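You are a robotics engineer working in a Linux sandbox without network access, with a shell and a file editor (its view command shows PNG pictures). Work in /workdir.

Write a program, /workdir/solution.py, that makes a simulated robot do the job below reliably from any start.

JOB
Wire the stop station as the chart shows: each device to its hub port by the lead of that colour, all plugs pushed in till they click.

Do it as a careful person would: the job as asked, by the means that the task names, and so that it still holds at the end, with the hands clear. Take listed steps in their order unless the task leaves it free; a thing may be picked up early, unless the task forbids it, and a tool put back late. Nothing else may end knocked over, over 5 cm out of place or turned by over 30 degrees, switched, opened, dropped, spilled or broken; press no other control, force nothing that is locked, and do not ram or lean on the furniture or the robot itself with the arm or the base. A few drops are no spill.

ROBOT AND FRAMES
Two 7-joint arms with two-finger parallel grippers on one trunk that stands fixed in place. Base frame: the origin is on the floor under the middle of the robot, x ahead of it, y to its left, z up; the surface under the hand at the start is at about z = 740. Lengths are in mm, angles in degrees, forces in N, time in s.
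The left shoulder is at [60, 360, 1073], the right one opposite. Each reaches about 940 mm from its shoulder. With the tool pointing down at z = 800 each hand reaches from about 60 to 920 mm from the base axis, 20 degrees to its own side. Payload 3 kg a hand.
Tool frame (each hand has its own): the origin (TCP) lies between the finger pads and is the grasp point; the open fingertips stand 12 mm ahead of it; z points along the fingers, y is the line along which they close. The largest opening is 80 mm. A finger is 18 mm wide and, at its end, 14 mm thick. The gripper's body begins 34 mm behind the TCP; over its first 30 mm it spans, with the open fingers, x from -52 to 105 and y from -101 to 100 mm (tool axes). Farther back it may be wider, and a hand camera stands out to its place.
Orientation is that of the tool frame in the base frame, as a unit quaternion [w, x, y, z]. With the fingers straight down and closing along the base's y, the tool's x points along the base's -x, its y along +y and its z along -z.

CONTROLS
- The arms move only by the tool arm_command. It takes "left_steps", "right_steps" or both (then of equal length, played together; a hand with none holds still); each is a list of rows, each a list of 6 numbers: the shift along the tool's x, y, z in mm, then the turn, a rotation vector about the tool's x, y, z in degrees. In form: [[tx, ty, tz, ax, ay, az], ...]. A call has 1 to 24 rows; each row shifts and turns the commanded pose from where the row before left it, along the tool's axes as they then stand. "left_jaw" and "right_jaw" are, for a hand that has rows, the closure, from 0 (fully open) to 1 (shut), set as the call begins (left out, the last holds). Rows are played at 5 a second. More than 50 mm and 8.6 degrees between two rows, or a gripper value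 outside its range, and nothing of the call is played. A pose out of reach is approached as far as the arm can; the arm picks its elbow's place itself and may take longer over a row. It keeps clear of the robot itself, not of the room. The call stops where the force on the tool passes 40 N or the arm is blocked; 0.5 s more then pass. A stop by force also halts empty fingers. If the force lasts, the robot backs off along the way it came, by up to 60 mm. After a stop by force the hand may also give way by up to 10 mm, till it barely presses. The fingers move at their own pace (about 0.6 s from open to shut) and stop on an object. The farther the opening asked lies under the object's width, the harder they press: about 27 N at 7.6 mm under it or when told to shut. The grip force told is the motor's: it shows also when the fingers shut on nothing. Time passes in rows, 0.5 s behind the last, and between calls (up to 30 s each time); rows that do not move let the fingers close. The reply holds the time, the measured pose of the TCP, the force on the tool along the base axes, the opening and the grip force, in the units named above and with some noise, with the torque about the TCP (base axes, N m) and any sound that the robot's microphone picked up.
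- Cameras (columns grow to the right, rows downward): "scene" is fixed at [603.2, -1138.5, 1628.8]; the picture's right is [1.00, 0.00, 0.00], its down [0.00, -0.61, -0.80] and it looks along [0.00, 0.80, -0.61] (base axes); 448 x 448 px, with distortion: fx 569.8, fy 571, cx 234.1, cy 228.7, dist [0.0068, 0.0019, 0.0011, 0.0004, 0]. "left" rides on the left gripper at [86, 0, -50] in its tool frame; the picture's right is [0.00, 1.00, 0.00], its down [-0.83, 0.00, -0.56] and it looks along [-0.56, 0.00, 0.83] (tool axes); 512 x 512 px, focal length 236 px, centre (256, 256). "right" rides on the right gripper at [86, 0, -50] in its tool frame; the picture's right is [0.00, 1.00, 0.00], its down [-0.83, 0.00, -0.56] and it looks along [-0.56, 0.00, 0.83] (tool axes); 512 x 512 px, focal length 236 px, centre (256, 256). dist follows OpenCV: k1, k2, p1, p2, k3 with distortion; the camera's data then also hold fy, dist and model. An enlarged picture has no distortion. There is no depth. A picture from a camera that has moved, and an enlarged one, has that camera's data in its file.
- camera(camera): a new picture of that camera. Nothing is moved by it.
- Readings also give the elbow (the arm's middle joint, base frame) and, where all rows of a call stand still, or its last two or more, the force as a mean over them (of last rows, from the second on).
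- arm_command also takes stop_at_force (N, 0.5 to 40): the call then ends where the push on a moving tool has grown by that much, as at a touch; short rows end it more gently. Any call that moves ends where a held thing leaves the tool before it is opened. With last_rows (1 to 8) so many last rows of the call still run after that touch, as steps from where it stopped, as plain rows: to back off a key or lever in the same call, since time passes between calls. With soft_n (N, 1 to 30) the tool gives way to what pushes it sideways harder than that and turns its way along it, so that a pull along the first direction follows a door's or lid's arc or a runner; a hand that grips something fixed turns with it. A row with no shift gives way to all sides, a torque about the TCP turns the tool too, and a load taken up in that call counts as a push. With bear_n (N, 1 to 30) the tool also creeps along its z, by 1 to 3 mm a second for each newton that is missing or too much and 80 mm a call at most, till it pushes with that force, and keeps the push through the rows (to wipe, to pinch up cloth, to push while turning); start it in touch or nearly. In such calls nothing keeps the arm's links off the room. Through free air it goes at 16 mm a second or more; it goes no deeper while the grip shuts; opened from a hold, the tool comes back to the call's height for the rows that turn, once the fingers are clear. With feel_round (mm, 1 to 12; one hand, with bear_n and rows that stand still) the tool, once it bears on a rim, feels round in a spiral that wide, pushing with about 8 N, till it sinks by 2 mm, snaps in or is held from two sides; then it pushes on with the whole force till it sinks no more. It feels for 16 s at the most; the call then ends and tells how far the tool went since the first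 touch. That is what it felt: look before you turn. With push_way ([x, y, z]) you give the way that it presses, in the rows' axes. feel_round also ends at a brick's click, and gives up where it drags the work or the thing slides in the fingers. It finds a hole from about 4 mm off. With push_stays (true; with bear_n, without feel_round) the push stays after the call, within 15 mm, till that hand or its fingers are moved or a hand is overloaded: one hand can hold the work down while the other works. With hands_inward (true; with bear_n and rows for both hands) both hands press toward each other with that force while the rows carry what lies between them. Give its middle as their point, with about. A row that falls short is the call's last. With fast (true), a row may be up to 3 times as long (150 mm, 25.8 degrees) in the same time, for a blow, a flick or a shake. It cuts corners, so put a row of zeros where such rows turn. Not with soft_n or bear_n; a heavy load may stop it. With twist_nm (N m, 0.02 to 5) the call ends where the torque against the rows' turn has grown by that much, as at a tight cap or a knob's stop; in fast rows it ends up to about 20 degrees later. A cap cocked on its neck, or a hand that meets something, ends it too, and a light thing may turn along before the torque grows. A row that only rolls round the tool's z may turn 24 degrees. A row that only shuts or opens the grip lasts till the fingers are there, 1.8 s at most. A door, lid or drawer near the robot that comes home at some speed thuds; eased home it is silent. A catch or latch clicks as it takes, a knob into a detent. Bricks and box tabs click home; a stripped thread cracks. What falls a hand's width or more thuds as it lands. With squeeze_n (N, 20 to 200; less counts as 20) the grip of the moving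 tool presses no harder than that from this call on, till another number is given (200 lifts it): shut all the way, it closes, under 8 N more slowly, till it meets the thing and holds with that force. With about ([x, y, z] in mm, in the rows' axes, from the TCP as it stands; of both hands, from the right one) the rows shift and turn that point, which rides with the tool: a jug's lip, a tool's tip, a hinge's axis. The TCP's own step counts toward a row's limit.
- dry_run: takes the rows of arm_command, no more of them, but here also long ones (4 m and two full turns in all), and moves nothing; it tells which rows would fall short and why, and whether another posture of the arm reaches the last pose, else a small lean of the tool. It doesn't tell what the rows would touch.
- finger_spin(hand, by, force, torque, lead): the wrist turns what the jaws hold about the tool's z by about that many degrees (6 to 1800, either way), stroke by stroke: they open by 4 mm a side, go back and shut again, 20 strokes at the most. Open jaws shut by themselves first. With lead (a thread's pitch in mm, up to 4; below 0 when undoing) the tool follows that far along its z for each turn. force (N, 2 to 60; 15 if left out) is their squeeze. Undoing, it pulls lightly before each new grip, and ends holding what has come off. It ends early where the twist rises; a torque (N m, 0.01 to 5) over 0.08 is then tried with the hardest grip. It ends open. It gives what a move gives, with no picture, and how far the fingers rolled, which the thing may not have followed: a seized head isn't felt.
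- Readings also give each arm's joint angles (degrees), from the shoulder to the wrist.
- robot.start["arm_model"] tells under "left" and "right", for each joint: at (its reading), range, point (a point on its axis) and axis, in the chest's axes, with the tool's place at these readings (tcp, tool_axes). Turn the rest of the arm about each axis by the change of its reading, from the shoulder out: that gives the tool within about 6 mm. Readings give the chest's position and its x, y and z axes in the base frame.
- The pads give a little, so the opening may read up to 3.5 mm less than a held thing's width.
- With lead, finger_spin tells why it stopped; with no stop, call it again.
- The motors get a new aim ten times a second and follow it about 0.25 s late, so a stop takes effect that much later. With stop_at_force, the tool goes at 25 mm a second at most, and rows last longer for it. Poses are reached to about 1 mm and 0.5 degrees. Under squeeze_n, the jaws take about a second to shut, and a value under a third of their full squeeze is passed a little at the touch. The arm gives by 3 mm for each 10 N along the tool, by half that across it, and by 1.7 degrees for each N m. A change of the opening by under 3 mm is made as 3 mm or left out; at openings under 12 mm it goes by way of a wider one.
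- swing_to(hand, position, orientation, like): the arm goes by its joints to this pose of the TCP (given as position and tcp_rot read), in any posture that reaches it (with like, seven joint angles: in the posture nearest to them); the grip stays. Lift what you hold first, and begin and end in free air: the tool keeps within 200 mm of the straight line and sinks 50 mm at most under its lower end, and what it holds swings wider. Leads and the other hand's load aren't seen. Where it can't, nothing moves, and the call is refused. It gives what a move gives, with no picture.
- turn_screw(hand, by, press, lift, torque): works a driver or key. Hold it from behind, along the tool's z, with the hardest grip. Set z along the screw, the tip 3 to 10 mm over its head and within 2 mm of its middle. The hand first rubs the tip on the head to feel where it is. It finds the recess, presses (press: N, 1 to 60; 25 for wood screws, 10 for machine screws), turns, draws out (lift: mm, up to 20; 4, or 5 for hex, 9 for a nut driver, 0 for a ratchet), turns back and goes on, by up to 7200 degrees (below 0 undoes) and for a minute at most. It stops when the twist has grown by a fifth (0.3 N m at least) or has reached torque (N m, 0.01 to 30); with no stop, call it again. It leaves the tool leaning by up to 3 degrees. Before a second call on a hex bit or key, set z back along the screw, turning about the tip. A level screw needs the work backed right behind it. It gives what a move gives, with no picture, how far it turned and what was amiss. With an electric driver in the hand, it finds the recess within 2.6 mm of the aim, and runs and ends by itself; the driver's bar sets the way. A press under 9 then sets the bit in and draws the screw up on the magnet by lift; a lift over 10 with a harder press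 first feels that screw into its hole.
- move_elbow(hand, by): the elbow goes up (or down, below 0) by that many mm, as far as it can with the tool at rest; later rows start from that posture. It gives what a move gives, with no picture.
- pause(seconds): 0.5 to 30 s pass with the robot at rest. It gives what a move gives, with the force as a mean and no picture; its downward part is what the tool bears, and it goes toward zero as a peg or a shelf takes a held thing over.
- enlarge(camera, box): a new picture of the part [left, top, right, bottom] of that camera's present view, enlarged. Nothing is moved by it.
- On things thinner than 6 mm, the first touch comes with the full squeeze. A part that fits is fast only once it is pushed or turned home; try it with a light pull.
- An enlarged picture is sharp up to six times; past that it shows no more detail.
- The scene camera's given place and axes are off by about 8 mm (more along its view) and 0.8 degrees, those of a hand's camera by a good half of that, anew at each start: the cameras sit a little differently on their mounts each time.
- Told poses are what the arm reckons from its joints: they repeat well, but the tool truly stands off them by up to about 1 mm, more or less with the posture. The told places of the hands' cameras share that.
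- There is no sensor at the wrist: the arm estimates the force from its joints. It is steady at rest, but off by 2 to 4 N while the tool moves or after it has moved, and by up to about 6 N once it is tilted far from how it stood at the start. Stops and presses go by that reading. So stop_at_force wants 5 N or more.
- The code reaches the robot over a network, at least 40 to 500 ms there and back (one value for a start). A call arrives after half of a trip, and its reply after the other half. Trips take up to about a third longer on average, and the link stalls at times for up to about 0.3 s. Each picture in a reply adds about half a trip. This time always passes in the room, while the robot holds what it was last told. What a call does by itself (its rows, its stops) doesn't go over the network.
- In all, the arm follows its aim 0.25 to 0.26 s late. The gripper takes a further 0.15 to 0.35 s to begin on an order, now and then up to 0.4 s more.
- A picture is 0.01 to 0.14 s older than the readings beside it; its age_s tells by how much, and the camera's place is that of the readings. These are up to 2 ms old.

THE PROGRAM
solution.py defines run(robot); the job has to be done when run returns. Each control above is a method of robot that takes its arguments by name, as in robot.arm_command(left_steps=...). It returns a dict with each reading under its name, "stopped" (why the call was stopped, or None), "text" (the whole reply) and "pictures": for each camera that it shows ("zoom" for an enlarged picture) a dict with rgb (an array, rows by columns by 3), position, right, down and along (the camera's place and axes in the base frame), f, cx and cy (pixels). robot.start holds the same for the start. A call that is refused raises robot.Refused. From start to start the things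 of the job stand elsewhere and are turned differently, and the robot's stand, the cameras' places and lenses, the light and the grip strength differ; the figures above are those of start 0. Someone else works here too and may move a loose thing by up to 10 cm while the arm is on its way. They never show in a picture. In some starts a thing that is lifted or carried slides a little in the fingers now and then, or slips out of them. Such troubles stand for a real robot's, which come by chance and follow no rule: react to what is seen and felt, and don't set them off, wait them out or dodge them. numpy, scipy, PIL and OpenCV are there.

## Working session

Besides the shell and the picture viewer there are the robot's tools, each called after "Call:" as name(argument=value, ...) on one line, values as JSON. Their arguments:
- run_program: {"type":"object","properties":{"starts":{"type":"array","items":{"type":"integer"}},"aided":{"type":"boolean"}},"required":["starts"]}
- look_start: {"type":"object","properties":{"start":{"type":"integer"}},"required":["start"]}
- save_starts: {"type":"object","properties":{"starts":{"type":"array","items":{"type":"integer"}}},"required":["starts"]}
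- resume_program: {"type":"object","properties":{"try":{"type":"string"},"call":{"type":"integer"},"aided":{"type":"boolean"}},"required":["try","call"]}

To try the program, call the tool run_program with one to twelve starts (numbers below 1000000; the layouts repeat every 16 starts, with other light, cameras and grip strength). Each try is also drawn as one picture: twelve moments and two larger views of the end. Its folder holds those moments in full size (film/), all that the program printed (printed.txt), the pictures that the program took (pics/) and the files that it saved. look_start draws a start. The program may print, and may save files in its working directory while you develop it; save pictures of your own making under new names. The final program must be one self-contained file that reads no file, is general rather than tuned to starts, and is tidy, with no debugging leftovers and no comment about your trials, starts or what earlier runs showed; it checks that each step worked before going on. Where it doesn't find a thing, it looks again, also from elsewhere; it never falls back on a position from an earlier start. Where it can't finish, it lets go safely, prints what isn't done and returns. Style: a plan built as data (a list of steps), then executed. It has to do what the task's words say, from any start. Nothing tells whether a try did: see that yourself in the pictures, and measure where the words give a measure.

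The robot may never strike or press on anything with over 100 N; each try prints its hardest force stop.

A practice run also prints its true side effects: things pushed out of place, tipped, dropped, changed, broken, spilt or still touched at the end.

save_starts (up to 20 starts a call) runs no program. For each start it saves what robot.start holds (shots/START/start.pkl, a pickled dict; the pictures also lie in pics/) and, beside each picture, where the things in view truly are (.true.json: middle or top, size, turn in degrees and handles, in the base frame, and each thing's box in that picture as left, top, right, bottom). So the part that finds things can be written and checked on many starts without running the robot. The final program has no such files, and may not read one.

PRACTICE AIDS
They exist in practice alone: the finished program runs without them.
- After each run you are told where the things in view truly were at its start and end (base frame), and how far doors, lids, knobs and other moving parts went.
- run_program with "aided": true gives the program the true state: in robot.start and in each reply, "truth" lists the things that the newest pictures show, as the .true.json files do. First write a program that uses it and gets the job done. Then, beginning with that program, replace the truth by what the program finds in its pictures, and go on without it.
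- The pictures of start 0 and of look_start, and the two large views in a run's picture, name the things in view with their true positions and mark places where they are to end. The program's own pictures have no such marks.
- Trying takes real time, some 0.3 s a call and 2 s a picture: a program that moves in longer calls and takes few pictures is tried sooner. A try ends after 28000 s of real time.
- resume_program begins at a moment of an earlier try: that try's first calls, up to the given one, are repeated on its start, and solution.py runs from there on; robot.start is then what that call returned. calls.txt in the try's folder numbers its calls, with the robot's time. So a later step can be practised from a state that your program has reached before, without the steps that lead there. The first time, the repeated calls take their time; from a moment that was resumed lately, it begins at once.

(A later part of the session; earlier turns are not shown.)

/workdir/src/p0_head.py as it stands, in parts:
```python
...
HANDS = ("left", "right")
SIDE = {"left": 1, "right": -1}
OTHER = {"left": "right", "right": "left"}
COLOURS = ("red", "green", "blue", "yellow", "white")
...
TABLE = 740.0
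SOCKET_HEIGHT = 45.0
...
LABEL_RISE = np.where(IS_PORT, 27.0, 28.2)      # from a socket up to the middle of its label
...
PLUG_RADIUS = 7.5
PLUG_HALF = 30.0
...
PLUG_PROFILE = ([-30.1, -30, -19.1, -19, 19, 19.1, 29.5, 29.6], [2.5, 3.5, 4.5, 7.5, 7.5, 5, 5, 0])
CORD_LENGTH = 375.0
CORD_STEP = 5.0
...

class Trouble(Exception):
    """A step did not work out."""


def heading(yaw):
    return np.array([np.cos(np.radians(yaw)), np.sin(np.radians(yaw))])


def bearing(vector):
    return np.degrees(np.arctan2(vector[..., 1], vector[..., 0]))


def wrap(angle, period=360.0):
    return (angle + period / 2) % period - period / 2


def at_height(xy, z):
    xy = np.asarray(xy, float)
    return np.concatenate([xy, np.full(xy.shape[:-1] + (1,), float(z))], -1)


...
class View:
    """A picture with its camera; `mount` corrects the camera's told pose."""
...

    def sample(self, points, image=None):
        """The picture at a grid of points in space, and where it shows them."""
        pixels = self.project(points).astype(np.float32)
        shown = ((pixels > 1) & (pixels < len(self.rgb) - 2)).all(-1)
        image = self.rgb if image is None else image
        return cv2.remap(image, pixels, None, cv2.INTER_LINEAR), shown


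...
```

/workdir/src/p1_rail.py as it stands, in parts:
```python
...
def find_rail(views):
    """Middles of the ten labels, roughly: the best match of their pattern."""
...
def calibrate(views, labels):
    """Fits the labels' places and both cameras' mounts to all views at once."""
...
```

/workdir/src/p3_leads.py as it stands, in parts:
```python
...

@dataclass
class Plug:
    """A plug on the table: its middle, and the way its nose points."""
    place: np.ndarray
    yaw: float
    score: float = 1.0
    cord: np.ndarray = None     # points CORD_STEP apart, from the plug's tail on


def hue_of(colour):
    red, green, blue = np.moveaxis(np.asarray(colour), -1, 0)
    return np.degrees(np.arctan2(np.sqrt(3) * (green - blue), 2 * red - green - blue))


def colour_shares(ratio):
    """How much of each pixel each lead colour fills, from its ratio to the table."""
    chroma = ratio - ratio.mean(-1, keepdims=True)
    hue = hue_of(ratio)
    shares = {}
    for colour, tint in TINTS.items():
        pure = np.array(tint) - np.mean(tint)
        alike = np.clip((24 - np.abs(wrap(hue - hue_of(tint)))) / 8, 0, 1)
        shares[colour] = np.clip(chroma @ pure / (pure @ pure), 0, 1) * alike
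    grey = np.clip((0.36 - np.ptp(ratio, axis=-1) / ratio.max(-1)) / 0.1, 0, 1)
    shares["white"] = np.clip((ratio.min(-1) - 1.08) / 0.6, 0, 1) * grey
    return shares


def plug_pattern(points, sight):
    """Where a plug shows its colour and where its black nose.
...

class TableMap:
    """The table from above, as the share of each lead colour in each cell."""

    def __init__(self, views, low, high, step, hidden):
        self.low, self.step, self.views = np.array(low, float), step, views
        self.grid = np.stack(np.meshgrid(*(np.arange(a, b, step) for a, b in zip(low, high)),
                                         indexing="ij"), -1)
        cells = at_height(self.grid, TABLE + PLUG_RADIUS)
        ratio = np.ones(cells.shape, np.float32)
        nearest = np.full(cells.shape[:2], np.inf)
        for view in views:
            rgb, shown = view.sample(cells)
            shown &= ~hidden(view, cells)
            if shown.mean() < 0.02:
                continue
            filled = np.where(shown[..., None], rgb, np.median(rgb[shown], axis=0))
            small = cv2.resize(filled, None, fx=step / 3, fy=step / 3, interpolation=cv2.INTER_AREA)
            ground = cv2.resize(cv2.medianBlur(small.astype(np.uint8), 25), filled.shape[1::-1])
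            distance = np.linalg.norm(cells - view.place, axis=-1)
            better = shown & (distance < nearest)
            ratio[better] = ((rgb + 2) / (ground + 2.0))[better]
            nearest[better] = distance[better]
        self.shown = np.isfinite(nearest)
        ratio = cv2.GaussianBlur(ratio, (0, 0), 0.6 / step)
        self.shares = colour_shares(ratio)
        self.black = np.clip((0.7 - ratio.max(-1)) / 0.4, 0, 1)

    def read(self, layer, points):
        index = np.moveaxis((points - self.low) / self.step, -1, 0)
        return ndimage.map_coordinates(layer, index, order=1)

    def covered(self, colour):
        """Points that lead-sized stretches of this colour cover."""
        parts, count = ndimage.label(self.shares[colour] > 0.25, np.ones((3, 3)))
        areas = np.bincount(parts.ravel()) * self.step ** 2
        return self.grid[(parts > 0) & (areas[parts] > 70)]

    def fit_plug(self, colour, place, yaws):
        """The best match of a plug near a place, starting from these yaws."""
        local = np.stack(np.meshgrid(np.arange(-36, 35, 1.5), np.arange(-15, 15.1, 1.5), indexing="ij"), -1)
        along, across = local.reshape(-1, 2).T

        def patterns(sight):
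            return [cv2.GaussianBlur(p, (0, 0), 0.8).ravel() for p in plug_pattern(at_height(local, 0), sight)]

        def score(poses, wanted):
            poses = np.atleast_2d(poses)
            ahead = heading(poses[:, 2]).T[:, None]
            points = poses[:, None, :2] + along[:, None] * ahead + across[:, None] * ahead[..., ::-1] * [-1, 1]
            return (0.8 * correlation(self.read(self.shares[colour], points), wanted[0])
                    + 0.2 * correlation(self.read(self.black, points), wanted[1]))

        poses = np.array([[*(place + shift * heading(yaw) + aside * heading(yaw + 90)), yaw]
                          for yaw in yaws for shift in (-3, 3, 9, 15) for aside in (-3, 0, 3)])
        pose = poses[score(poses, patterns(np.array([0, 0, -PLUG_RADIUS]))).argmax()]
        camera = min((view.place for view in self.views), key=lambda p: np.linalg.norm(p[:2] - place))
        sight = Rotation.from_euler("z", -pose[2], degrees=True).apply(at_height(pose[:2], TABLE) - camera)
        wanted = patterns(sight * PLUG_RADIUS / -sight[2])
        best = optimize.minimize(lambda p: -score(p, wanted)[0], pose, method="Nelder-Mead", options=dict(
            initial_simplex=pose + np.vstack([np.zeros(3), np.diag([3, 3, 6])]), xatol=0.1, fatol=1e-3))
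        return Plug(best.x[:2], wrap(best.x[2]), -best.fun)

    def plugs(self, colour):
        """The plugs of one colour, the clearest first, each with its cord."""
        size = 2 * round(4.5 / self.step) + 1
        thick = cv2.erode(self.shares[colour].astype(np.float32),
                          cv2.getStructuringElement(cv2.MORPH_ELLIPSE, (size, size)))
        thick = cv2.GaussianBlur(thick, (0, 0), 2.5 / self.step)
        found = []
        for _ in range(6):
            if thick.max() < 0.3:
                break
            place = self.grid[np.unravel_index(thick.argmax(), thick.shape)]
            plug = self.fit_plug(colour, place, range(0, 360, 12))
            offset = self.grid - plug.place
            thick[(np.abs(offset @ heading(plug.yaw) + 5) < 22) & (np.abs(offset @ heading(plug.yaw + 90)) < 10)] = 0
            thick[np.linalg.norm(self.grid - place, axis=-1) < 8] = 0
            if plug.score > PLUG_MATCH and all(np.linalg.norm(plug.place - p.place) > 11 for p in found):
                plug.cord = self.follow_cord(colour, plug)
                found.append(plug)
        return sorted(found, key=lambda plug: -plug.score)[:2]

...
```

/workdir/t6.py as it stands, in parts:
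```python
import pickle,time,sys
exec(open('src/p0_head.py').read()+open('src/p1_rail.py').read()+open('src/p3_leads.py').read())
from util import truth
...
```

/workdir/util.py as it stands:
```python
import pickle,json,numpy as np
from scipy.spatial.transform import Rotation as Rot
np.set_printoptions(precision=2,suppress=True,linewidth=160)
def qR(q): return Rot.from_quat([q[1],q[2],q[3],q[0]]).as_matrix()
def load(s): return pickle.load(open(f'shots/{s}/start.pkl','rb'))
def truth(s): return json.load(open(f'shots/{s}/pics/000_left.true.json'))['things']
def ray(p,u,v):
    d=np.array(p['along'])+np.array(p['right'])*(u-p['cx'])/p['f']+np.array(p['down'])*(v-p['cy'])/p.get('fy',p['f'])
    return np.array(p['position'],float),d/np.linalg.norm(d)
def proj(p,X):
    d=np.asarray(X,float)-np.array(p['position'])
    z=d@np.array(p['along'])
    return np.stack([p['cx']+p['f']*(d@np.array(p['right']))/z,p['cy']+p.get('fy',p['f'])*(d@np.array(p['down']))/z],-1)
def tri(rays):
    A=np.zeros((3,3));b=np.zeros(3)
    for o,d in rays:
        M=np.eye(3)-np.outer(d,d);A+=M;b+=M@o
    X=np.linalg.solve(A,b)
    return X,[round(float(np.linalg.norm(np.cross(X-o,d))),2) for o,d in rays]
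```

View /workdir/v/s.png

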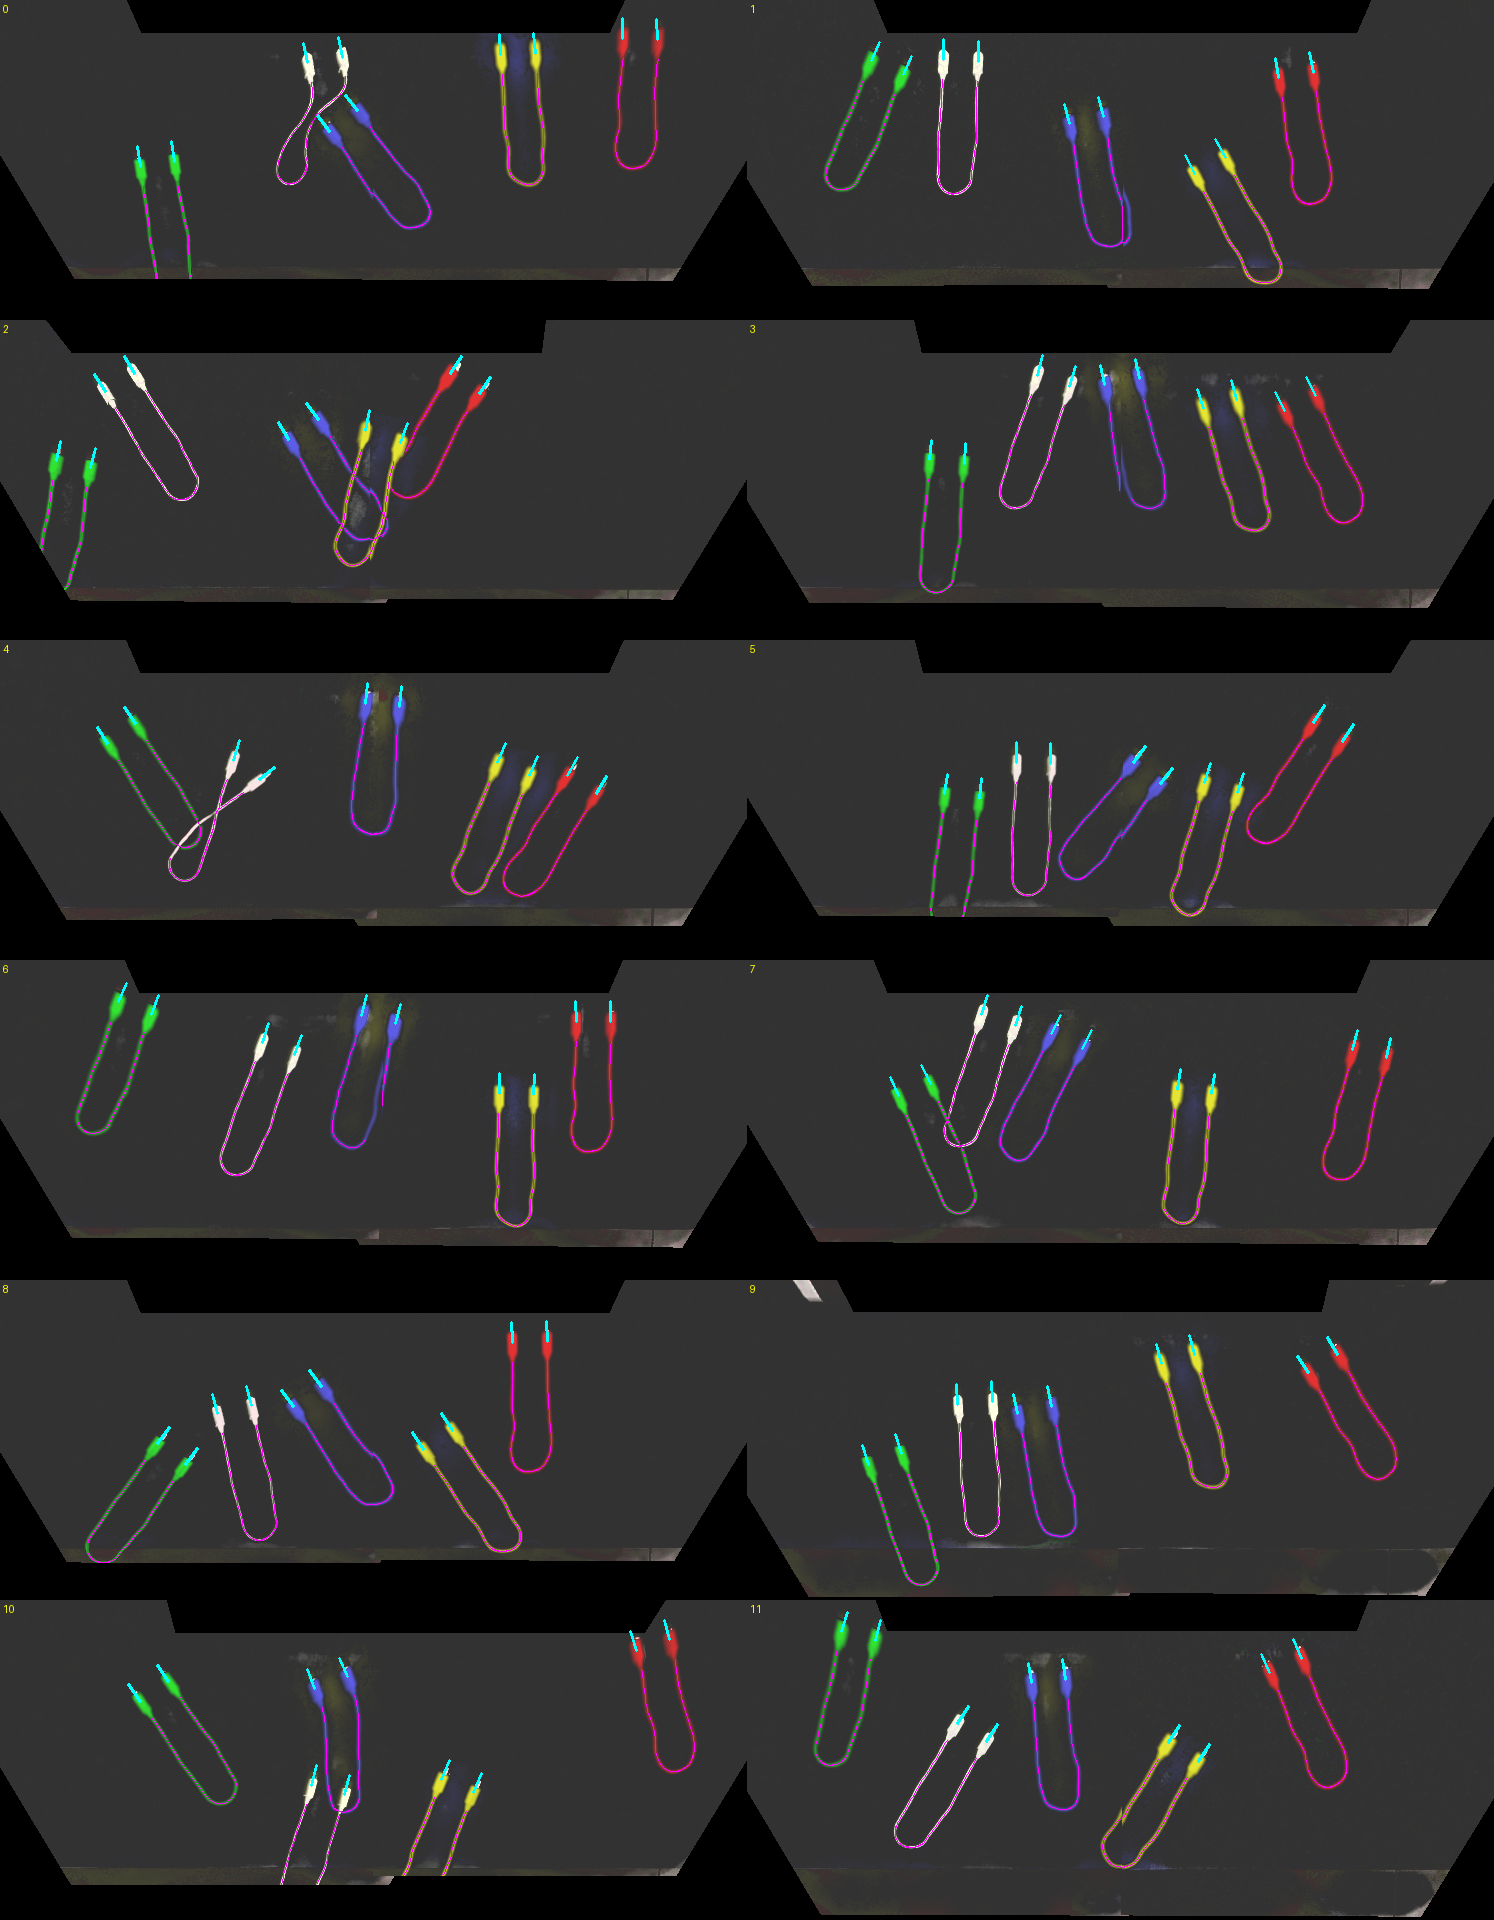

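```bash
cd /workdir; python3 - <<'E'
s=open('src/p3_leads.py').read()
old=s[s.index('class TableMap:'):s.index('    def read(self, layer, points):')]
new='''class TableMap:
    """The table from above in one view: the share of each lead colour in each cell."""

    def __init__(self, view, station, low, high, step):
        self.low, self.step, self.camera = np.array(low, float), step, view.place
        self.grid = np.stack(np.meshgrid(*(np.arange(a, b, step) for a, b in zip(low, high)),
                                         indexing="ij"), -1)
        cells = at_height(self.grid, TABLE + CORD_RADIUS)
        rgb, shown = view.sample(cells)
        shown &= ~station.hides(view.place, cells) & view.clear_of_fingers(cells)
        if not shown.any():
            raise Trouble("the table is not in view")
        usual = np.median(rgb[shown], axis=0)
        bare = shown & (np.ptp(rgb / usual, axis=-1) < 0.35)
        small = cv2.resize(np.where(bare[..., None], rgb, usual), None, fx=step / 3, fy=step / 3,
                           interpolation=cv2.INTER_AREA)
        ground = cv2.resize(cv2.medianBlur(small.astype(np.uint8), 27), rgb.shape[1::-1])
        ratio = np.where(shown[..., None], (rgb + 2) / (ground + 2.0), 1).astype(np.float32)
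        ratio = cv2.GaussianBlur(ratio, (0, 0), 0.6 / step)
        self.on_table = self.grid[..., 0] > station.edge
        self.shares = colour_shares(ratio)
        self.black = np.clip((0.7 - ratio.max(-1)) / 0.4, 0, 1)

'''
s=s.replace(old,new)
s=s.replace('''        parts, count = ndimage.label(self.shares[colour] > 0.25, np.ones((3, 3)))''','''        parts, _ = ndimage.label((self.shares[colour] > 0.3) & self.on_table, np.ones((3, 3)))''')
old=s[s.index('        def patterns(sight):'):s.index('        def score(poses, wanted):')]
new='''        def patterns(sight):
            level = at_height(local, 0) - sight * (1 - CORD_RADIUS / PLUG_RADIUS) * [1, 1, 0]
            return [cv2.GaussianBlur(p, (0, 0), 0.8).ravel() for p in plug_pattern(level, sight)]

'''
s=s.replace(old,new)
s=s.replace('''        camera = min((view.place for view in self.views), key=lambda p: np.linalg.norm(p[:2] - place))
''','').replace("at_height(pose[:2], TABLE) - camera","at_height(pose[:2], TABLE) - self.camera")
s=s.replace("cv2.erode(self.shares[colour].astype(np.float32),","cv2.erode((self.shares[colour] * self.on_table).astype(np.float32),")
s=s.replace('''def hue_of''','''@dataclass
class Lead:
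    """What is seen of a loose lead."""
    plugs: list
    buried: int                 # how many points of its cord lie under another lead

    def points(self):
        noses = [[p.place + d * heading(p.yaw) for d in np.arange(-25, 31, CORD_STEP)] for p in self.plugs]
        return np.concatenate(noses + [p.cord for p in self.plugs])

    def frame(self):
        """The point between the plugs, and the way that the lead points."""
        middle = np.mean([p.place for p in self.plugs], axis=0)
        far = np.mean([p.cord[:32][-1] for p in self.plugs], axis=0)
        return middle, bearing(middle - far)

    def by_hand(self):
        """The plug for each hand, so that the cord opens without a loop."""
        middle, yaw = self.frame()

        def leftness(plug):
            ways = np.unwrap(bearing(np.diff(plug.cord[::3], axis=0)), period=360)
            bend = ways[-1] - ways[0] if len(ways) > 9 else 0
            return (plug.place - middle) @ heading(yaw + 90) + (bend if abs(bend) > 100 else 0)

        return dict(zip(HANDS, sorted(self.plugs, key=leftness, reverse=True)))


def hue_of''')
s+='''
    def lead(self, colour):
        plugs = self.plugs(colour)
        cords = np.concatenate([plug.cord for plug in plugs] + [np.zeros((0, 2))])
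        fine = np.concatenate([cords, (cords[1:] + cords[:-1]) / 2])
        others = np.max([self.read(self.shares[c], fine) for c in COLOURS if c != colour], axis=0)
        return Lead(plugs, int((others > self.read(self.shares[colour], fine) + 0.2).sum()))
'''
open('src/p3_leads.py','w').write(s)

s=open('src/p0_head.py').read()
s=s.replace("CORD_LENGTH =","CORD_RADIUS = 2.5\nCORD_LENGTH =")
s=s.replace('''    def sample(self''','''    def clear_of_fingers(self, points):
        local = (points - self.place) @ self.axes.T
        return local[..., 1] < FINGER_LINE * local[..., 2]

    def sample(self''')
s=s.replace('''

class Trouble''','''
# The hands.
FINGER_LINE = 0.29              # tangent of the angle from a hand camera's axis to the fingertips
FINGERTIP = 12.0
PITCH = 25.0                    # a hand leans back by this much to hold a level plug
ROLL = 12.0                     # and outward by this much at the rail
PLUG_IN_HAND = np.array([7.0, 0.0, -7.3])       # the plug's middle from the TCP: ahead, left, up
REACH = 797.0                   # from the shoulder to the wrist
WRIST = 207.0                   # from the TCP back to the wrist
OPEN, AJAR, SHUT = 0.0, 0.65, 1.0
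HAND_BALLS = np.array([[0, y, z, 24] for y in (-80, -40, 0, 40, 80) for z in (-55, -85)]
                      + [[0, 0, z, 55] for z in (-135, -180, -225)] + [[95, 0, -62, 22]], float)


class Trouble''')
open('src/p0_head.py','w').write(s)
E
cat > src/p4_station.py <<'E'


# ---------------------------------------------------------------- poses and room

@dataclass
class Pose:
    place: np.ndarray
    axes: np.ndarray

    def moved(self, *shift):
        return Pose(self.place + np.array(shift, float), self.axes)

    def balls(self):
        return self.place + HAND_BALLS[:, :3] @ self.axes.T


def hand_pose(place, yaw=0.0, pitch=0.0, roll=0.0):
    """Fingers down and camera behind, then turned, rolled and leant back."""
    turn = Rotation.from_euler("ZXY", [yaw, roll, -pitch], degrees=True).as_matrix()
    return Pose(np.array(place, float), turn * [-1, 1, -1])


def plug_pose(xy, z, yaw=0.0, roll=0.0):
    """The pose of a hand whose plug has its middle there."""
    offset = Rotation.from_euler("ZX", [yaw, roll], degrees=True).apply(PLUG_IN_HAND)
    return hand_pose(at_height(xy, z) - offset, yaw, PITCH, roll)


def gap_between(one, other):
    distances = np.linalg.norm(one.balls()[:, None] - other.balls(), axis=-1)
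    return (distances - HAND_BALLS[:, 3] - HAND_BALLS[:, 3:]).min()


def finger_room(obstacles, place, yaw):
    """How far the half-open fingers, set down there, stay from all obstacles."""
    feet = [place + ahead * heading(yaw) + aside * heading(yaw + 90)
            for ahead in (-5, 5) for aside in (-22, -11, 0, 11, 22)]
    return obstacles.query(feet)[0].min() - 6


@dataclass
class Wire:
    """A row of the chart, with the numbers of its sockets along the rail."""
    colour: str
    device: int
    port: int


@dataclass
class Station:
    sockets: np.ndarray
    edge: float                                     # x of the table's front edge
    wired: list = field(default_factory=list)

    @property
    def face(self):
        return self.sockets[:, 0].mean()

    @property
    def middle(self):
        return self.sockets[[0, -1], 1].mean()

    def beside(self, y, margin):
        return (y < self.sockets[0, 1] + margin) & (y > self.sockets[-1, 1] - margin)

    def hides(self, camera, cells):
        share = (self.face - camera[0]) / np.maximum(cells[..., 0] - camera[0], 1e-6)
        hit = camera + share[..., None] * (cells - camera)
        return (share < 1) & (hit[..., 2] > TABLE + 18) & self.beside(hit[..., 1], 70)

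    def depth_under(self, points, wires=None, margin=25.0):
        """How deep points lie under the bows of plugged leads; below 0 in front of them."""
        points = np.atleast_2d(points)
        depth = np.full(len(points), -1000.0)
        for wire in self.wired if wires is None else wires:
            ends = self.sockets[[wire.device, wire.port], 1]
            half = np.ptp(ends) / 2
            aside = np.maximum(np.abs(points[:, 1] - ends.mean()) - margin, 0) / half
            bow = 70 + (np.sqrt(max((CORD_LENGTH / 2) ** 2 - half ** 2, 900)) - 25) * (1 - aside ** 1.5)
            depth = np.maximum(depth, np.where(aside < 1, points[:, 0] - self.face + bow, -1000))
        return depth

    def room_for(self, pose):
        """How far a low hand's body stays from the rail and the plugs in it."""
        balls = pose.balls()
        room = np.where(self.beside(balls[:, 1], 100), self.face - balls[:, 0] - HAND_BALLS[:, 3], 1000)
        low = balls[balls[:, 2] - HAND_BALLS[:, 3] < TABLE + SOCKET_HEIGHT + 12]
        return min([room.min(), *(-self.depth_under(low, margin=35.0) + 70)])


# ---------------------------------------------------------------- choosing a way

@dataclass
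class Taking:
    """Which hand takes its plug first, and where it holds it for the other."""
    cost: float
    first: str
    plugs: dict
    aside: Pose


@dataclass
class Drag:
    """Where a hand pinches a cord, and the poses through which it draws it."""
    cost: float
    hand: str
    grip: Pose
    path: list


class Planner:
    """Finds how one loose lead can be brought into both hands."""

    def __init__(self, arms, station, lead, clutter):
        self.arms, self.station, self.lead = arms, station, lead
        self.others = cKDTree(np.vstack([clutter, [[0, 0]]]))

    def crowding(self, points):
        """The length along these points, in cm, that comes close to another lead."""
        return (self.others.query(points, distance_upper_bound=10)[0] < 10).sum() * CORD_STEP / 10

    def can_pick(self, hand, plug, margin=0.0):
        pose = plug_pose(plug.place, TABLE + PLUG_RADIUS, plug.yaw)
        return (abs(plug.yaw) < 65 and plug.place[0] > self.station.edge + 30 + margin
                and self.arms.spare_reach(hand, pose) > 5 + margin
                and self.station.depth_under(plug.place)[0] < -22 - margin
                and self.station.room_for(pose) > 10 + margin
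                and finger_room(self.others, pose.place[:2], plug.yaw) > 1 + margin)

    def aside_pose(self, first, second_plug):
        """Where the first hand holds its plug so that the second has room, if anywhere."""
        side = SIDE[first]
        second = plug_pose(second_plug.place, TABLE + PLUG_RADIUS, second_plug.yaw)
        for back, out in ((95, 205), (125, 195), (155, 180), (60, 225)):
            place = second_plug.place - back * heading(second_plug.yaw) + side * out * heading(second_plug.yaw + 90)
            pose = plug_pose(place, TABLE + 25, second_plug.yaw + side * 28)
            if (self.arms.spare_reach(first, pose) > 10 and self.station.room_for(pose) > 10
                    and self.station.depth_under(place)[0] < 20 and place[0] > self.station.edge - 40
                    and gap_between(pose, second) > 12):
                return pose
        return None

    def taking(self, plugs, margin=0.0):
        """The best way to take these two plugs where they lie, if there is one."""
        if len(plugs) < 2 or not all(self.can_pick(hand, plugs[hand], margin) for hand in HANDS):
            return None
        if np.linalg.norm(plugs["left"].place - plugs["right"].place) < 24:
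            return None
        options = []
        for first in HANDS:
            second = plugs[OTHER[first]]
            aside = self.aside_pose(first, second)
            if aside is not None:
                bend = second.place - 175 * heading(second.yaw)
                ends = np.linspace(plugs[first].place, aside.place[:2], 5)[1:]
                swept = np.concatenate([np.linspace(bend, end, 36) for end in ends])
                beyond = max(0, self.station.edge + 30 - aside.place[0])
                options.append(Taking(0.6 * self.crowding(swept) + 0.03 * beyond, first, plugs, aside))
        return min(options, key=lambda option: option.cost, default=None)

    def cord_grips(self):
        """Spots where the cord can be pinched, as (cost, place, yaw)."""
        own = self.lead.points()
        for plug in self.lead.plugs:
            for index in range(6, len(plug.cord) - 2):
                place = plug.cord[index]
                yaw = bearing(plug.cord[index - 2] - plug.cord[index + 2])
                offset = own - place
                apart = own[(np.abs(offset @ heading(yaw + 90)) > 11) | (np.linalg.norm(offset, axis=1) > 40)]
                room = min(finger_room(self.others, place, yaw), finger_room(cKDTree(apart), place, yaw) + 4)
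                if (room > 2 and place[0] > self.station.edge + 14 and self.station.depth_under(place)[0] < -5
                        and self.station.room_for(hand_pose(at_height(place, TABLE + FINGERTIP), yaw)) > 10):
                    from_bend = abs(index * CORD_STEP - CORD_LENGTH / 2)
                    yield 0.03 * max(from_bend, 45) + 0.3 * max(0, 12 - room), place, yaw

    def goals(self, middle, yaw):
        """Free spots for the plugs, as (cost, middle, yaw)."""
        points = self.lead.points() - middle
        for x in self.station.face - np.arange(110, 271, 20):
            for y in np.arange(-300, 301, 25.0):
                for new_yaw in (-30, -15, 0, 15, 30):
                    goal = np.array([x, y])
                    plugs = {hand: Plug(goal + 26 * SIDE[hand] * heading(new_yaw + 90), new_yaw) for hand in HANDS}
                    taking = self.taking(plugs, margin=16.0)
                    if taking is None:
                        continue
                    passing = [self.crowding(middle + part * (goal - middle) + turned(points, part * (new_yaw - yaw)))
                               for part in (0.25, 0.5, 0.75, 1)]
                    shift = goal - middle
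                    pushed = max(0, 25 + shift @ heading(new_yaw))
                    overhang = max(0, self.station.edge - x + 190 * heading(new_yaw)[0])
                    yield (taking.cost + 0.4 * sum(passing) + passing[-1] + 0.006 * np.linalg.norm(shift)
                           + 0.02 * abs(wrap(new_yaw - yaw)) + 0.03 * pushed + 0.02 * overhang), goal, new_yaw

    def drag(self):
        """The best way to draw the lead to a free spot, if there is one."""
        if not self.lead.plugs:
            return None
        middle, yaw = self.lead.frame()
        grip = min(self.cord_grips(), key=lambda option: option[0], default=None)
        goal = min(self.goals(middle, yaw), key=lambda option: option[0], default=None)
        if grip is None or goal is None:
            return None
        (grip_cost, place, grip_yaw), (goal_cost, new_middle, new_yaw) = grip, goal
        turn = wrap(new_yaw - yaw)
        end = new_middle + turned(place - middle, turn)
        hand = "left" if place[1] + end[1] > 0 else "right"
        grip_yaw = wrap(grip_yaw + turn / 2 + 35 * SIDE[hand], 180) - turn / 2 - 35 * SIDE[hand]
        pull = self.station.depth_under(self.lead.points()).max()
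        path = [hand_pose(at_height(place - [pull + 15, 0], TABLE + FINGERTIP + 4), grip_yaw)] if pull > 0 else []
        last = np.clip(-self.station.depth_under(new_middle)[0] - 30, 0, 40)
        path += [hand_pose(at_height(end + last * heading(new_yaw), TABLE + 50), grip_yaw + turn),
                 hand_pose(at_height(end, TABLE + FINGERTIP + 3), grip_yaw + turn)]
        return Drag(3 + grip_cost + goal_cost, hand, hand_pose(at_height(place, TABLE + FINGERTIP), grip_yaw), path)
E
python3 - <<'E'
s=open('/workdir/src/p0_head.py').read()
s=s.replace('''def at_height''','''def turned(vectors, angle):
    return vectors @ np.array([heading(angle), heading(angle + 90)])


def at_height''')
open('/workdir/src/p0_head.py','w').write(s)
E
cat > src/p5_arms.py <<'E'


# ---------------------------------------------------------------- the arms

class Arms:
    """Moves the hands to poses in the base frame and takes their pictures."""

    def __init__(self, robot):
        self.robot, self.state = robot, robot.start
        self.mounts = {hand: np.zeros(6) for hand in HANDS}
        self.shoulders = {hand: np.add(robot.start["chest position"], robot.start["arm_model"][hand]["point"][1])
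                          for hand in HANDS}

    def pose(self, hand):
        w, x, y, z = self.state[hand + "_tcp_rot"]
        return Pose(np.array(self.state[hand + "_position"], float), Rotation.from_quat([x, y, z, w]).as_matrix())

    def width(self, hand):
        return self.state[hand + "_width"]

    def holds_plug(self, hand):
        return abs(self.width(hand) - 2 * PLUG_RADIUS) < 3.5

    def spare_reach(self, hand, pose):
        return REACH - np.linalg.norm(pose.place - WRIST * pose.axes[:, 2] - self.shoulders[hand])

    def look(self, hand, box=None):
        reply = self.robot.camera(camera=hand) if box is None else self.robot.enlarge(camera=hand, box=box)
        return View(next(iter(reply["pictures"].values())), hand, self.mounts[hand])

    def command(self, rows, jaws=None, **options):
        options.update({hand + "_steps": np.asarray(steps, float).tolist() for hand, steps in rows.items()})
        options.update({hand + "_jaw": jaw for hand, jaw in (jaws or {}).items()})
        try:
            self.state = self.robot.arm_command(**options)
        except self.robot.Refused as refusal:
            raise Trouble(f"a move was refused: {refusal}") from refusal
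        return self.state

    def set_jaw(self, hand, jaw):
        self.command({hand: np.zeros((1, 6))}, {hand: jaw})

    def try_move(self, goals, jaws=None, pace=49.0, **options):
        """Eases the hands along straight lines; tells why they were stopped, if they were."""
        starts = {hand: self.pose(hand) for hand in goals}
        shifts = {hand: goals[hand].place - starts[hand].place for hand in goals}
        turns = {hand: Rotation.from_matrix(starts[hand].axes.T @ goals[hand].axes).as_rotvec(degrees=True)
                 for hand in goals}
        length = max(max(np.linalg.norm(shifts[h]) / pace, np.linalg.norm(turns[h]) / 8.5) for h in goals)
        even = np.linspace(0, 1, max(1, int(np.ceil(1.3 * length))) + 1)
        done = (even + np.sin(np.pi / 2 * even) ** 2) / 2
        rows = {}
        for hand in goals:
            so_far = Rotation.from_rotvec(np.outer(done[:-1], turns[hand]), degrees=True)
            ways = so_far.inv().apply(shifts[hand] @ starts[hand].axes)
            rows[hand] = np.hstack([ways, np.tile(turns[hand], (len(ways), 1))]) * np.diff(done)[:, None]
        for first in range(0, len(done) - 1, 24):
            stopped = self.command({h: rows[h][first:first + 24] for h in rows}, jaws, **options)["stopped"]
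            if stopped:
                return stopped
        return None

    def move(self, goals, jaws=None, pace=49.0, **options):
        stopped = self.try_move(goals, jaws, pace, **options)
        if stopped:
            raise Trouble(stopped)
        for hand, goal in goals.items():
            if np.linalg.norm(self.pose(hand).place - goal.place) > 8:
                raise Trouble(f"the {hand} hand did not arrive")

    def rise(self, height):
        """Brings hands that are lower straight up to a height."""
        poses = {hand: self.pose(hand) for hand in HANDS}
        goals = {hand: pose.moved(0, 0, height - pose.place[2]) for hand, pose in poses.items()
                 if pose.place[2] < height - 10}
        if goals:
            self.move(goals)

    def pinch(self, hand, pose):
        """Sets the fingertips down on the table, which they touch at this pose, and shuts them."""
        self.move({hand: pose.moved(0, 0, 19)})
        self.try_move({hand: pose.moved(0, 0, -1.2)}, pace=6.0, stop_at_force=12)
        if self.pose(hand).place[2] > pose.place[2] + 3:
            raise Trouble(f"the {hand} fingers came down on something")
        self.set_jaw(hand, SHUT)
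E
cat > src/p6_job.py <<'E'


# ---------------------------------------------------------------- the job

class Job:
    """The steps of the plan, and what they have found out so far."""

    def __init__(self, robot):
        self.arms = Arms(robot)
        self.station = None
        self.wires = []
        self.wire = self.planner = self.taking = None
        self.seated = []

    def open_wires(self):
        return [wire for wire in self.wires if wire not in self.station.wired]

    def look_with_both(self, x, y, apart, z, yaw=0, pitch=0, roll=0):
        self.arms.move({hand: hand_pose([x, y + side * apart, z], side * yaw, pitch, side * roll)
                        for hand, side in SIDE.items()}, dict.fromkeys(HANDS, OPEN))
        return [self.arms.look(hand) for hand in HANDS]

    def survey(self):
        """Finds the sockets and the cameras' true mounts."""
        views = self.look_with_both(540, 0, 220, TABLE + 270)
        labels = find_rail(views)
        face, middle = labels[:, 0].mean(), labels[[0, -1], 1].mean()
        for back, apart, height, *angles in SURVEY_POSES:
            views += self.look_with_both(face - back, middle, apart, TABLE + height, *angles)
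        self.arms.mounts, labels = calibrate(views, labels)
        self.station = Station(labels - np.outer(LABEL_RISE, [0, 0, 1]), face - 345)

    def read_chart(self):
        self.arms.rise(TABLE + 200)
        self.look_with_both(self.station.face - 140, 0, 150, TABLE + 340, 0, 48)
        for hand in HANDS:
            self.arms.look(hand, [106, 20, 406, 320])
        self.wires = [Wire("yellow", 0, 3), Wire("green", 1, 5), Wire("red", 7, 2), Wire("blue", 8, 4), Wire("white", 9, 6)]

    def scan(self):
        """Looks over the table; gives a planner for each lead that is still loose."""
        station = self.station
        self.arms.rise(TABLE + 150)
        views = self.look_with_both(station.face - 240, station.middle + 20, 220, TABLE + 300)
        maps = [TableMap(view, station, [station.edge - 90, view.place[1] - 480],
                         [station.face + 60, view.place[1] + 480], 1.5) for view in views]

        def clearness(lead):
            return sum(2 + plug.score + len(plug.cord) / 100 for plug in lead.plugs)

        leads = {w.colour: max((m.lead(w.colour) for m in maps), key=clearness) for w in self.open_wires()}
        covered = {colour: np.concatenate([m.covered(colour) for m in maps]) for colour in COLOURS}
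        for colour, lead in leads.items():
            if lead.plugs:
                covered[colour] = np.concatenate([covered[colour], lead.points()])
        return {colour: Planner(self.arms, station, lead, np.concatenate([covered[c] for c in COLOURS if c != colour]))
                for colour, lead in leads.items()}

    def lay_out(self):
        """Picks the handiest lead and draws it to where both hands can take its plugs."""
        drags = 0
        while True:
            planners = self.scan()
            options = []
            for wire in self.open_wires():
                planner = planners[wire.colour]
                covers = sum((self.station.depth_under(other.lead.points(), [wire]) > 0).mean()
                             for other in planners.values() if other is not planner and other.lead.plugs)
                extra = 15 * min(planner.lead.buried, 2) + 2 * covers - 6 * (wire is self.wire)
                taking = planner.taking(planner.lead.by_hand()) if planner.lead.plugs else None
                ways = [taking] if taking and (taking.cost < 4 or wire is self.wire) else [taking, planner.drag()]
                options += [(way.cost + extra, wire, way) for way in ways if way]
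            NOTE(options, planners)
            if not options or drags == 4:
                raise Trouble("no lead lies where it can be taken")
            _, self.wire, way = min(options, key=lambda option: option[0])
            self.planner = planners[self.wire.colour]
            if isinstance(way, Taking):
                self.taking = way
                return
            self.draw(way)
            drags += 1

    def waiting_pose(self, hand, other_ys):
        y = max([SIDE[hand] * y + 420 for y in other_ys] + [240])
        return hand_pose([self.station.face - 260, SIDE[hand] * y, TABLE + 260])

    def draw(self, drag):
        arms, hand = self.arms, drag.hand
        waiting = self.waiting_pose(OTHER[hand], [pose.place[1] for pose in [drag.grip] + drag.path])
        arms.move({hand: drag.grip.moved(0, 0, 90), OTHER[hand]: waiting}, {hand: AJAR})
        arms.pinch(hand, drag.grip)
        if not 0.8 < arms.width(hand) < 7:
            raise Trouble("the cord was missed")
        for pose in drag.path:
            arms.move({hand: pose}, pace=20.0)
        arms.set_jaw(hand, AJAR)

    def pick(self, hand, plug):
        """Looks at a plug from close by and takes it."""
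        arms = self.arms
        for _ in range(3):
            arms.move({hand: plug_pose(plug.place - 15 * heading(plug.yaw), TABLE + 85, plug.yaw)}, {hand: AJAR})
            table = TableMap(arms.look(hand), self.station, plug.place - 140, plug.place + 140, 1.0)
            seen = min(table.plugs(self.wire.colour), key=lambda p: np.linalg.norm(p.place - plug.place), default=None)
            NOTE(plug, seen)
            if seen is None or not self.planner.can_pick(hand, seen, margin=-4.0):
                raise Trouble(f"the {self.wire.colour} plug no longer lies free")
            moved, plug = np.linalg.norm(seen.place - plug.place), seen
            if moved < 25:
                break
        pose = plug_pose(plug.place, TABLE + PLUG_RADIUS, plug.yaw)
        if gap_between(pose, arms.pose(OTHER[hand])) < 3:
            raise Trouble("the plugs lie too close together")
        arms.pinch(hand, pose)
        if not arms.holds_plug(hand):
            raise Trouble(f"the {self.wire.colour} plug was missed")

    def take_first_plug(self):
        arms, hand = self.arms, self.taking.first
        plug = self.taking.plugs[hand]
        arms.move({hand: plug_pose(plug.place, TABLE + 110, plug.yaw),
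                   OTHER[hand]: self.waiting_pose(OTHER[hand], [plug.place[1]])}, {hand: AJAR})
        self.pick(hand, plug)
        arms.move({hand: arms.pose(hand).moved(0, 0, 18)}, pace=12.0)
        arms.move({hand: self.taking.aside}, pace=25.0)

    def take_second_plug(self):
        hand = OTHER[self.taking.first]
        self.pick(hand, self.taking.plugs[hand])

    def socket_of(self, hand):
        return self.station.sockets[(min if hand == "left" else max)(self.wire.device, self.wire.port)]

    def door_pose(self, hand, back=0.0, out=0.0, up=0.0):
        """The hand with its plug's nose just before its socket."""
        x, y, z = self.socket_of(hand)
        return plug_pose([x - PLUG_HALF - 6 - back, y + SIDE[hand] * out], z + up, 0, -SIDE[hand] * ROLL)

    def hub_hand(self):
        return "left" if self.wire.port < self.wire.device else "right"

    def carry_to_rail(self):
        arms, hand = self.arms, self.hub_hand()
        arms.move({h: Pose(at_height(arms.pose(h).place[:2], TABLE + 105), arms.pose(h).axes) for h in HANDS}, pace=25.0)
        span = self.socket_of("left")[1] - self.socket_of("right")[1]
        arms.move({hand: self.door_pose(hand, 10, 0, 55),
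                   OTHER[hand]: self.door_pose(OTHER[hand], 25, max(0, 245 - span), 45)}, pace=35.0)

    def plug_in(self, hand):
        arms = self.arms
        for attempt in range(3):
            door = self.door_pose(hand)
            arms.move({hand: door}, pace=20.0)
            arms.look(hand)
            if not arms.holds_plug(hand):
                raise Trouble(f"the {self.wire.colour} plug is no longer in the hand")
            reply = arms.command({hand: np.zeros((4, 6))}, bear_n=22, feel_round=5 + 2 * attempt,
                                 push_way=door.axes[0].tolist())
            NOTE(arms.pose(hand).place - door.place)
            if "snap" in reply.get("heard", ""):
                self.seated.append(hand)
                arms.set_jaw(hand, AJAR)
                pose = arms.pose(hand)
                arms.move({hand: pose.moved(*(-70 * pose.axes[:, 2]))})
                return
            arms.move({hand: arms.pose(hand).moved(-20, 0, 0)}, pace=10.0)
        raise Trouble(f"the {self.wire.colour} plug does not click in")

    def plug_into_hub(self):
        self.seated = []
        self.plug_in(self.hub_hand())

    def plug_into_device(self):
        hub_hand = self.hub_hand()
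        hand = OTHER[hub_hand]
        self.arms.move({hub_hand: self.waiting_pose(hub_hand, [self.socket_of(hand)[1]])})
        self.arms.move({hand: self.door_pose(hand, 5, 0, 30)}, pace=30.0)
        self.plug_in(hand)
        self.station.wired.append(self.wire)
        self.wire = None

    def inspect(self):
        self.arms.rise(TABLE + 150)
        self.look_with_both(self.station.face - 170, self.station.middle, 150, TABLE + 200, 0, 15)


def run(robot):
    job = Job(robot)
    plan = ["survey", "read_chart"] + 5 * ["lay_out", "take_first_plug", "take_second_plug", "carry_to_rail", "plug_into_hub", "plug_into_device"] + ["inspect"]
    for step in plan:
        NOTE(step)
        try:
            getattr(job, step)()
        except Trouble as trouble:
            print("TROUBLE", step, trouble)
            job.arms.look("left"); job.arms.look("right")
            return
E
python3 - <<'E'
s=open('/workdir/src/p0_head.py').read()
s=s.replace('''

class Trouble''','''
# Views of the rail: back from it, each hand's distance from its middle, height, yaw, pitch, roll.
SURVEY_POSES = ((185, 150, 170, 0, 30, 0), (100, 190, 160, -30, 0, 0),
                (60, 150, 105, 0, 20, 0), (110, 170, 125, 20, 35, 15))


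class Trouble''')
open('/workdir/src/p0_head.py','w').write(s)
E
cat > src/dev.py <<'E'


# ---- development wrapper (not part of the final program)
import pickle as _pk, time as _time, traceback as _tb
_LOG = []
_OUT = open("trace.txt", "w")
np.set_printoptions(precision=1, suppress=True, linewidth=200)


def _say(*a):
    print(*a, file=_OUT, flush=True)


def _fmt(x):
    if isinstance(x, Plug):
        return "plug(%.0f,%.0f,%.0f deg,%.2f)" % (*x.place, x.yaw, x.score)
    if isinstance(x, Taking):
        return "take %s %.1f L%s R%s aside%s" % (x.first, x.cost, _fmt(x.plugs["left"]), _fmt(x.plugs["right"]), x.aside.place.round())
    if isinstance(x, Drag):
        return "drag %s %.1f %s -> %s" % (x.hand, x.cost, x.grip.place[:2].round(), [p.place[:2].round().tolist() for p in x.path])
    if isinstance(x, list) and x and isinstance(x[0], tuple) and isinstance(x[0][1], Wire):
        return "\n" + "\n".join("      %.1f %s %s" % (o[0], o[1].colour, _fmt(o[2])) for o in sorted(x, key=lambda o: o[0])[:4])
    if isinstance(x, dict) and x and isinstance(next(iter(x.values())), Planner):
        return "\n" + "\n".join("      %s %s buried %d" % (c, [_fmt(p) + str(len(p.cord)) for p in pl.lead.plugs], pl.lead.buried) for c, pl in x.items())
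    return str(x)


def NOTE(*a):
    _say("  #", *[_fmt(x) for x in a])
    if a and isinstance(a[0], str):
        _Spy.step = a[0]


class _Spy:
    step = ""

    def __init__(s, r):
        s._r, s.start, s.Refused, s.n, s.state = r, r.start, r.Refused, 0, r.start
        s.truth = None

    def __getattr__(s, name):
        def call(**k):
            s.n += 1
            rep = getattr(s._r, name)(**k)
            if name in ("camera", "enlarge"):
                _LOG.append(dict(tag="%d %s" % (s.n, s.step), n=s.n, hand=k["camera"], pic=next(iter(rep["pictures"].values())), truth=rep.get("truth"),
                                 state={a: b for a, b in s.state.items() if a not in ("pictures", "arm_model")}, box=k.get("box")))
                _say(s.n, name, k["camera"])
            elif "left_position" in rep:
                s.state = rep
                for h in HANDS:
                    if h + "_steps" in k or k.get("hand") == h:
                        held = ""
                        if rep.get("truth") and 5 < rep[h + "_width"] < 20:
                            w, x, y, z = rep[h + "_tcp_rot"]; R = Rotation.from_quat([x, y, z, w]).as_matrix() @ Rotation.from_euler("y", -PITCH, degrees=True).as_matrix() * [-1, 1, -1]
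                            for t in rep["truth"]:
                                d = np.array(t["centre"]) - rep[h + "_position"]
                                if "plug" in t["name"] and np.linalg.norm(d) < 25:
                                    held += " held %s tilt %s" % (d @ R, t.get("tilt"))
                        _say(s.n, "t", rep["t"], h[0], rep[h + "_position"], "F", rep[h + "_wrist_force"], "w", rep[h + "_width"], held, (rep["stopped"] or "")[:150], rep.get("heard", ""))
            return rep
        return call


_run = run


def run(robot):
    spy = _Spy(robot)
    try:
        _run(spy)
    except Exception:
        _say(_tb.format_exc())
        raise
    finally:
        _pk.dump(_LOG, open("log.pkl", "wb"))
E
cat > build.sh <<'E'
#!/bin/bash
cd /workdir
cat src/p[0-9]_*.py > core.py
if [ "$1" = final ]; then grep -v '^ *NOTE(' core.py > solution.py; else cat core.py src/dev.py > solution.py; fi
python3 -m py_compile solution.py
E
chmod +x build.sh; ./build.sh
cat > t7.py <<'E'
import pickle,time,sys,os
os.chdir('/workdir'); exec(open('core.py').read()); os.chdir('v'); exec(open('../src/dev.py').read()); os.chdir('..')
_OUT=sys.stdout
from util import truth,load
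D=pickle.load(open('cal.pkl','rb'))
class R: pass
for s in map(int,sys.argv[1:]):
    L={l['tag']:l for l in pickle.load(open(f'runs/011_start{s}/log.pkl','rb'))}
    V={t:View(l['pic'],l['hand'],D[s][0][l['hand']]) for t,l in L.items()}
    print(s,find_rail([V['ol'],V['or']])[4],D[s][1][4])
    r=R(); r.start=load(s); job=Job(r); lab=D[s][1]
    job.station=Station(lab-np.outer(LABEL_RISE,[0,0,1]),lab[:,0].mean()-345)
    job.wires=[Wire("yellow", 0, 3), Wire("green", 1, 5), Wire("red", 7, 2), Wire("blue", 8, 4), Wire("white", 9, 6)]
    job.arms.rise=lambda h:None; job.look_with_both=lambda *a:[V['ol'],V['or']]
    def stop(d): raise Trouble()
    job.draw=stop
    t=time.time()
    try: job.lay_out()
    except Trouble: pass
    print('time',time.time()-t)
E
python3 t7.py 0 2 4
```

```text
0 [744.  34. 812.] [744.52  33.89 812.4 ]
  # 
      0.8 blue take right 0.0 Lplug(606,65,38 deg,0.94) Rplug(637,23,39 deg,0.93) aside[ 622. -167.  772.]
      2.1 green take right 0.0 Lplug(554,350,8 deg,0.97) Rplug(562,298,7 deg,0.96) aside[452. 141. 772.]
      6.1 yellow drag right 5.0 [ 548. -204.] -> [[500.0, -198.0], [460.0, -198.0]]
      6.7 white drag left 5.5 [549. 143.] -> [[508.0, 258.0], [470.0, 268.0]] 
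      yellow ['plug(722,-192,4 deg,0.91)44', 'plug(725,-244,5 deg,0.88)44'] buried 0
      green ['plug(554,350,8 deg,0.97)29', 'plug(562,298,7 deg,0.96)31'] buried 0
      red ['plug(748,-375,-1 deg,0.85)44', 'plug(746,-427,0 deg,0.83)44'] buried 0
      blue ['plug(606,65,38 deg,0.94)44', 'plug(637,23,39 deg,0.93)44'] buried 0
      white ['plug(709,99,13 deg,0.93)44', 'plug(718,47,10 deg,0.86)44'] buried 0
time 2.988591194152832
2 [744. 134. 812.] [744.61 133.97 812.08]
  # 
      6.5 red drag right 5.3 [552. -77.] -> [[511.0, -165.0], [476.0, -145.0]]
      7.4 white drag left 5.2 [548. 311.] -> [[505.0, 230.0], [471.0, 210.0]]
      8.3 green drag left 7.8 [417. 458.] -> [[350.0, 342.0], [316.0, 362.0]]
      13.5 yellow drag right 11.9 [437.  37.] -> [[357.0, -380.0], [323.0, -400.0]] 
      yellow ['plug(638,13,-16 deg,0.97)44', 'plug(621,-42,-20 deg,0.94)44'] buried 0
      green ['plug(583,423,-12 deg,0.95)33', 'plug(592,474,-12 deg,0.95)23'] buried 0
      red ['plug(693,-159,-35 deg,0.96)40', 'plug(722,-115,-34 deg,0.92)22'] buried 0
      blue ['plug(654,83,35 deg,0.91)44', 'plug(624,127,30 deg,0.90)43'] buried 15
      white ['plug(697,403,31 deg,0.94)44', 'plug(724,358,32 deg,0.89)44'] buried 0
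time 4.428991794586182
4 [744.  36. 812.] [744.42  35.2  812.07]
  # 
      0.9 white take right 0.0 Lplug(624,209,-18 deg,0.93) Rplug(594,171,-52 deg,0.89) aside[440.  68. 772.]
      1.0 blue take left 0.9 Lplug(710,12,-6 deg,0.95) Rplug(704,-39,-7 deg,0.96) aside[596. 167. 772.]
      2.2 yellow take left 1.5 Lplug(620,-186,-22 deg,0.96) Rplug(600,-235,-22 deg,0.96) aside[551.  -8. 772.]
      2.5 red take right 1.2 Lplug(601,-292,-31 deg,0.93) Rplug(573,-335,-30 deg,0.90) aside[ 389. -387.  772.] 
      yellow ['plug(600,-235,-22 deg,0.96)44', 'plug(620,-186,-22 deg,0.96)44'] buried 0
      green ['plug(648,398,32 deg,0.92)43', 'plug(678,357,33 deg,0.92)44'] buried 7
      red ['plug(601,-292,-31 deg,0.93)44', 'plug(573,-335,-30 deg,0.90)44'] buried 0
      blue ['plug(704,-39,-7 deg,0.96)44', 'plug(710,12,-6 deg,0.95)44'] buried 0
      white ['plug(624,209,-18 deg,0.93)44', 'plug(594,171,-52 deg,0.89)44'] buried 0
time 1.21132230758667
```

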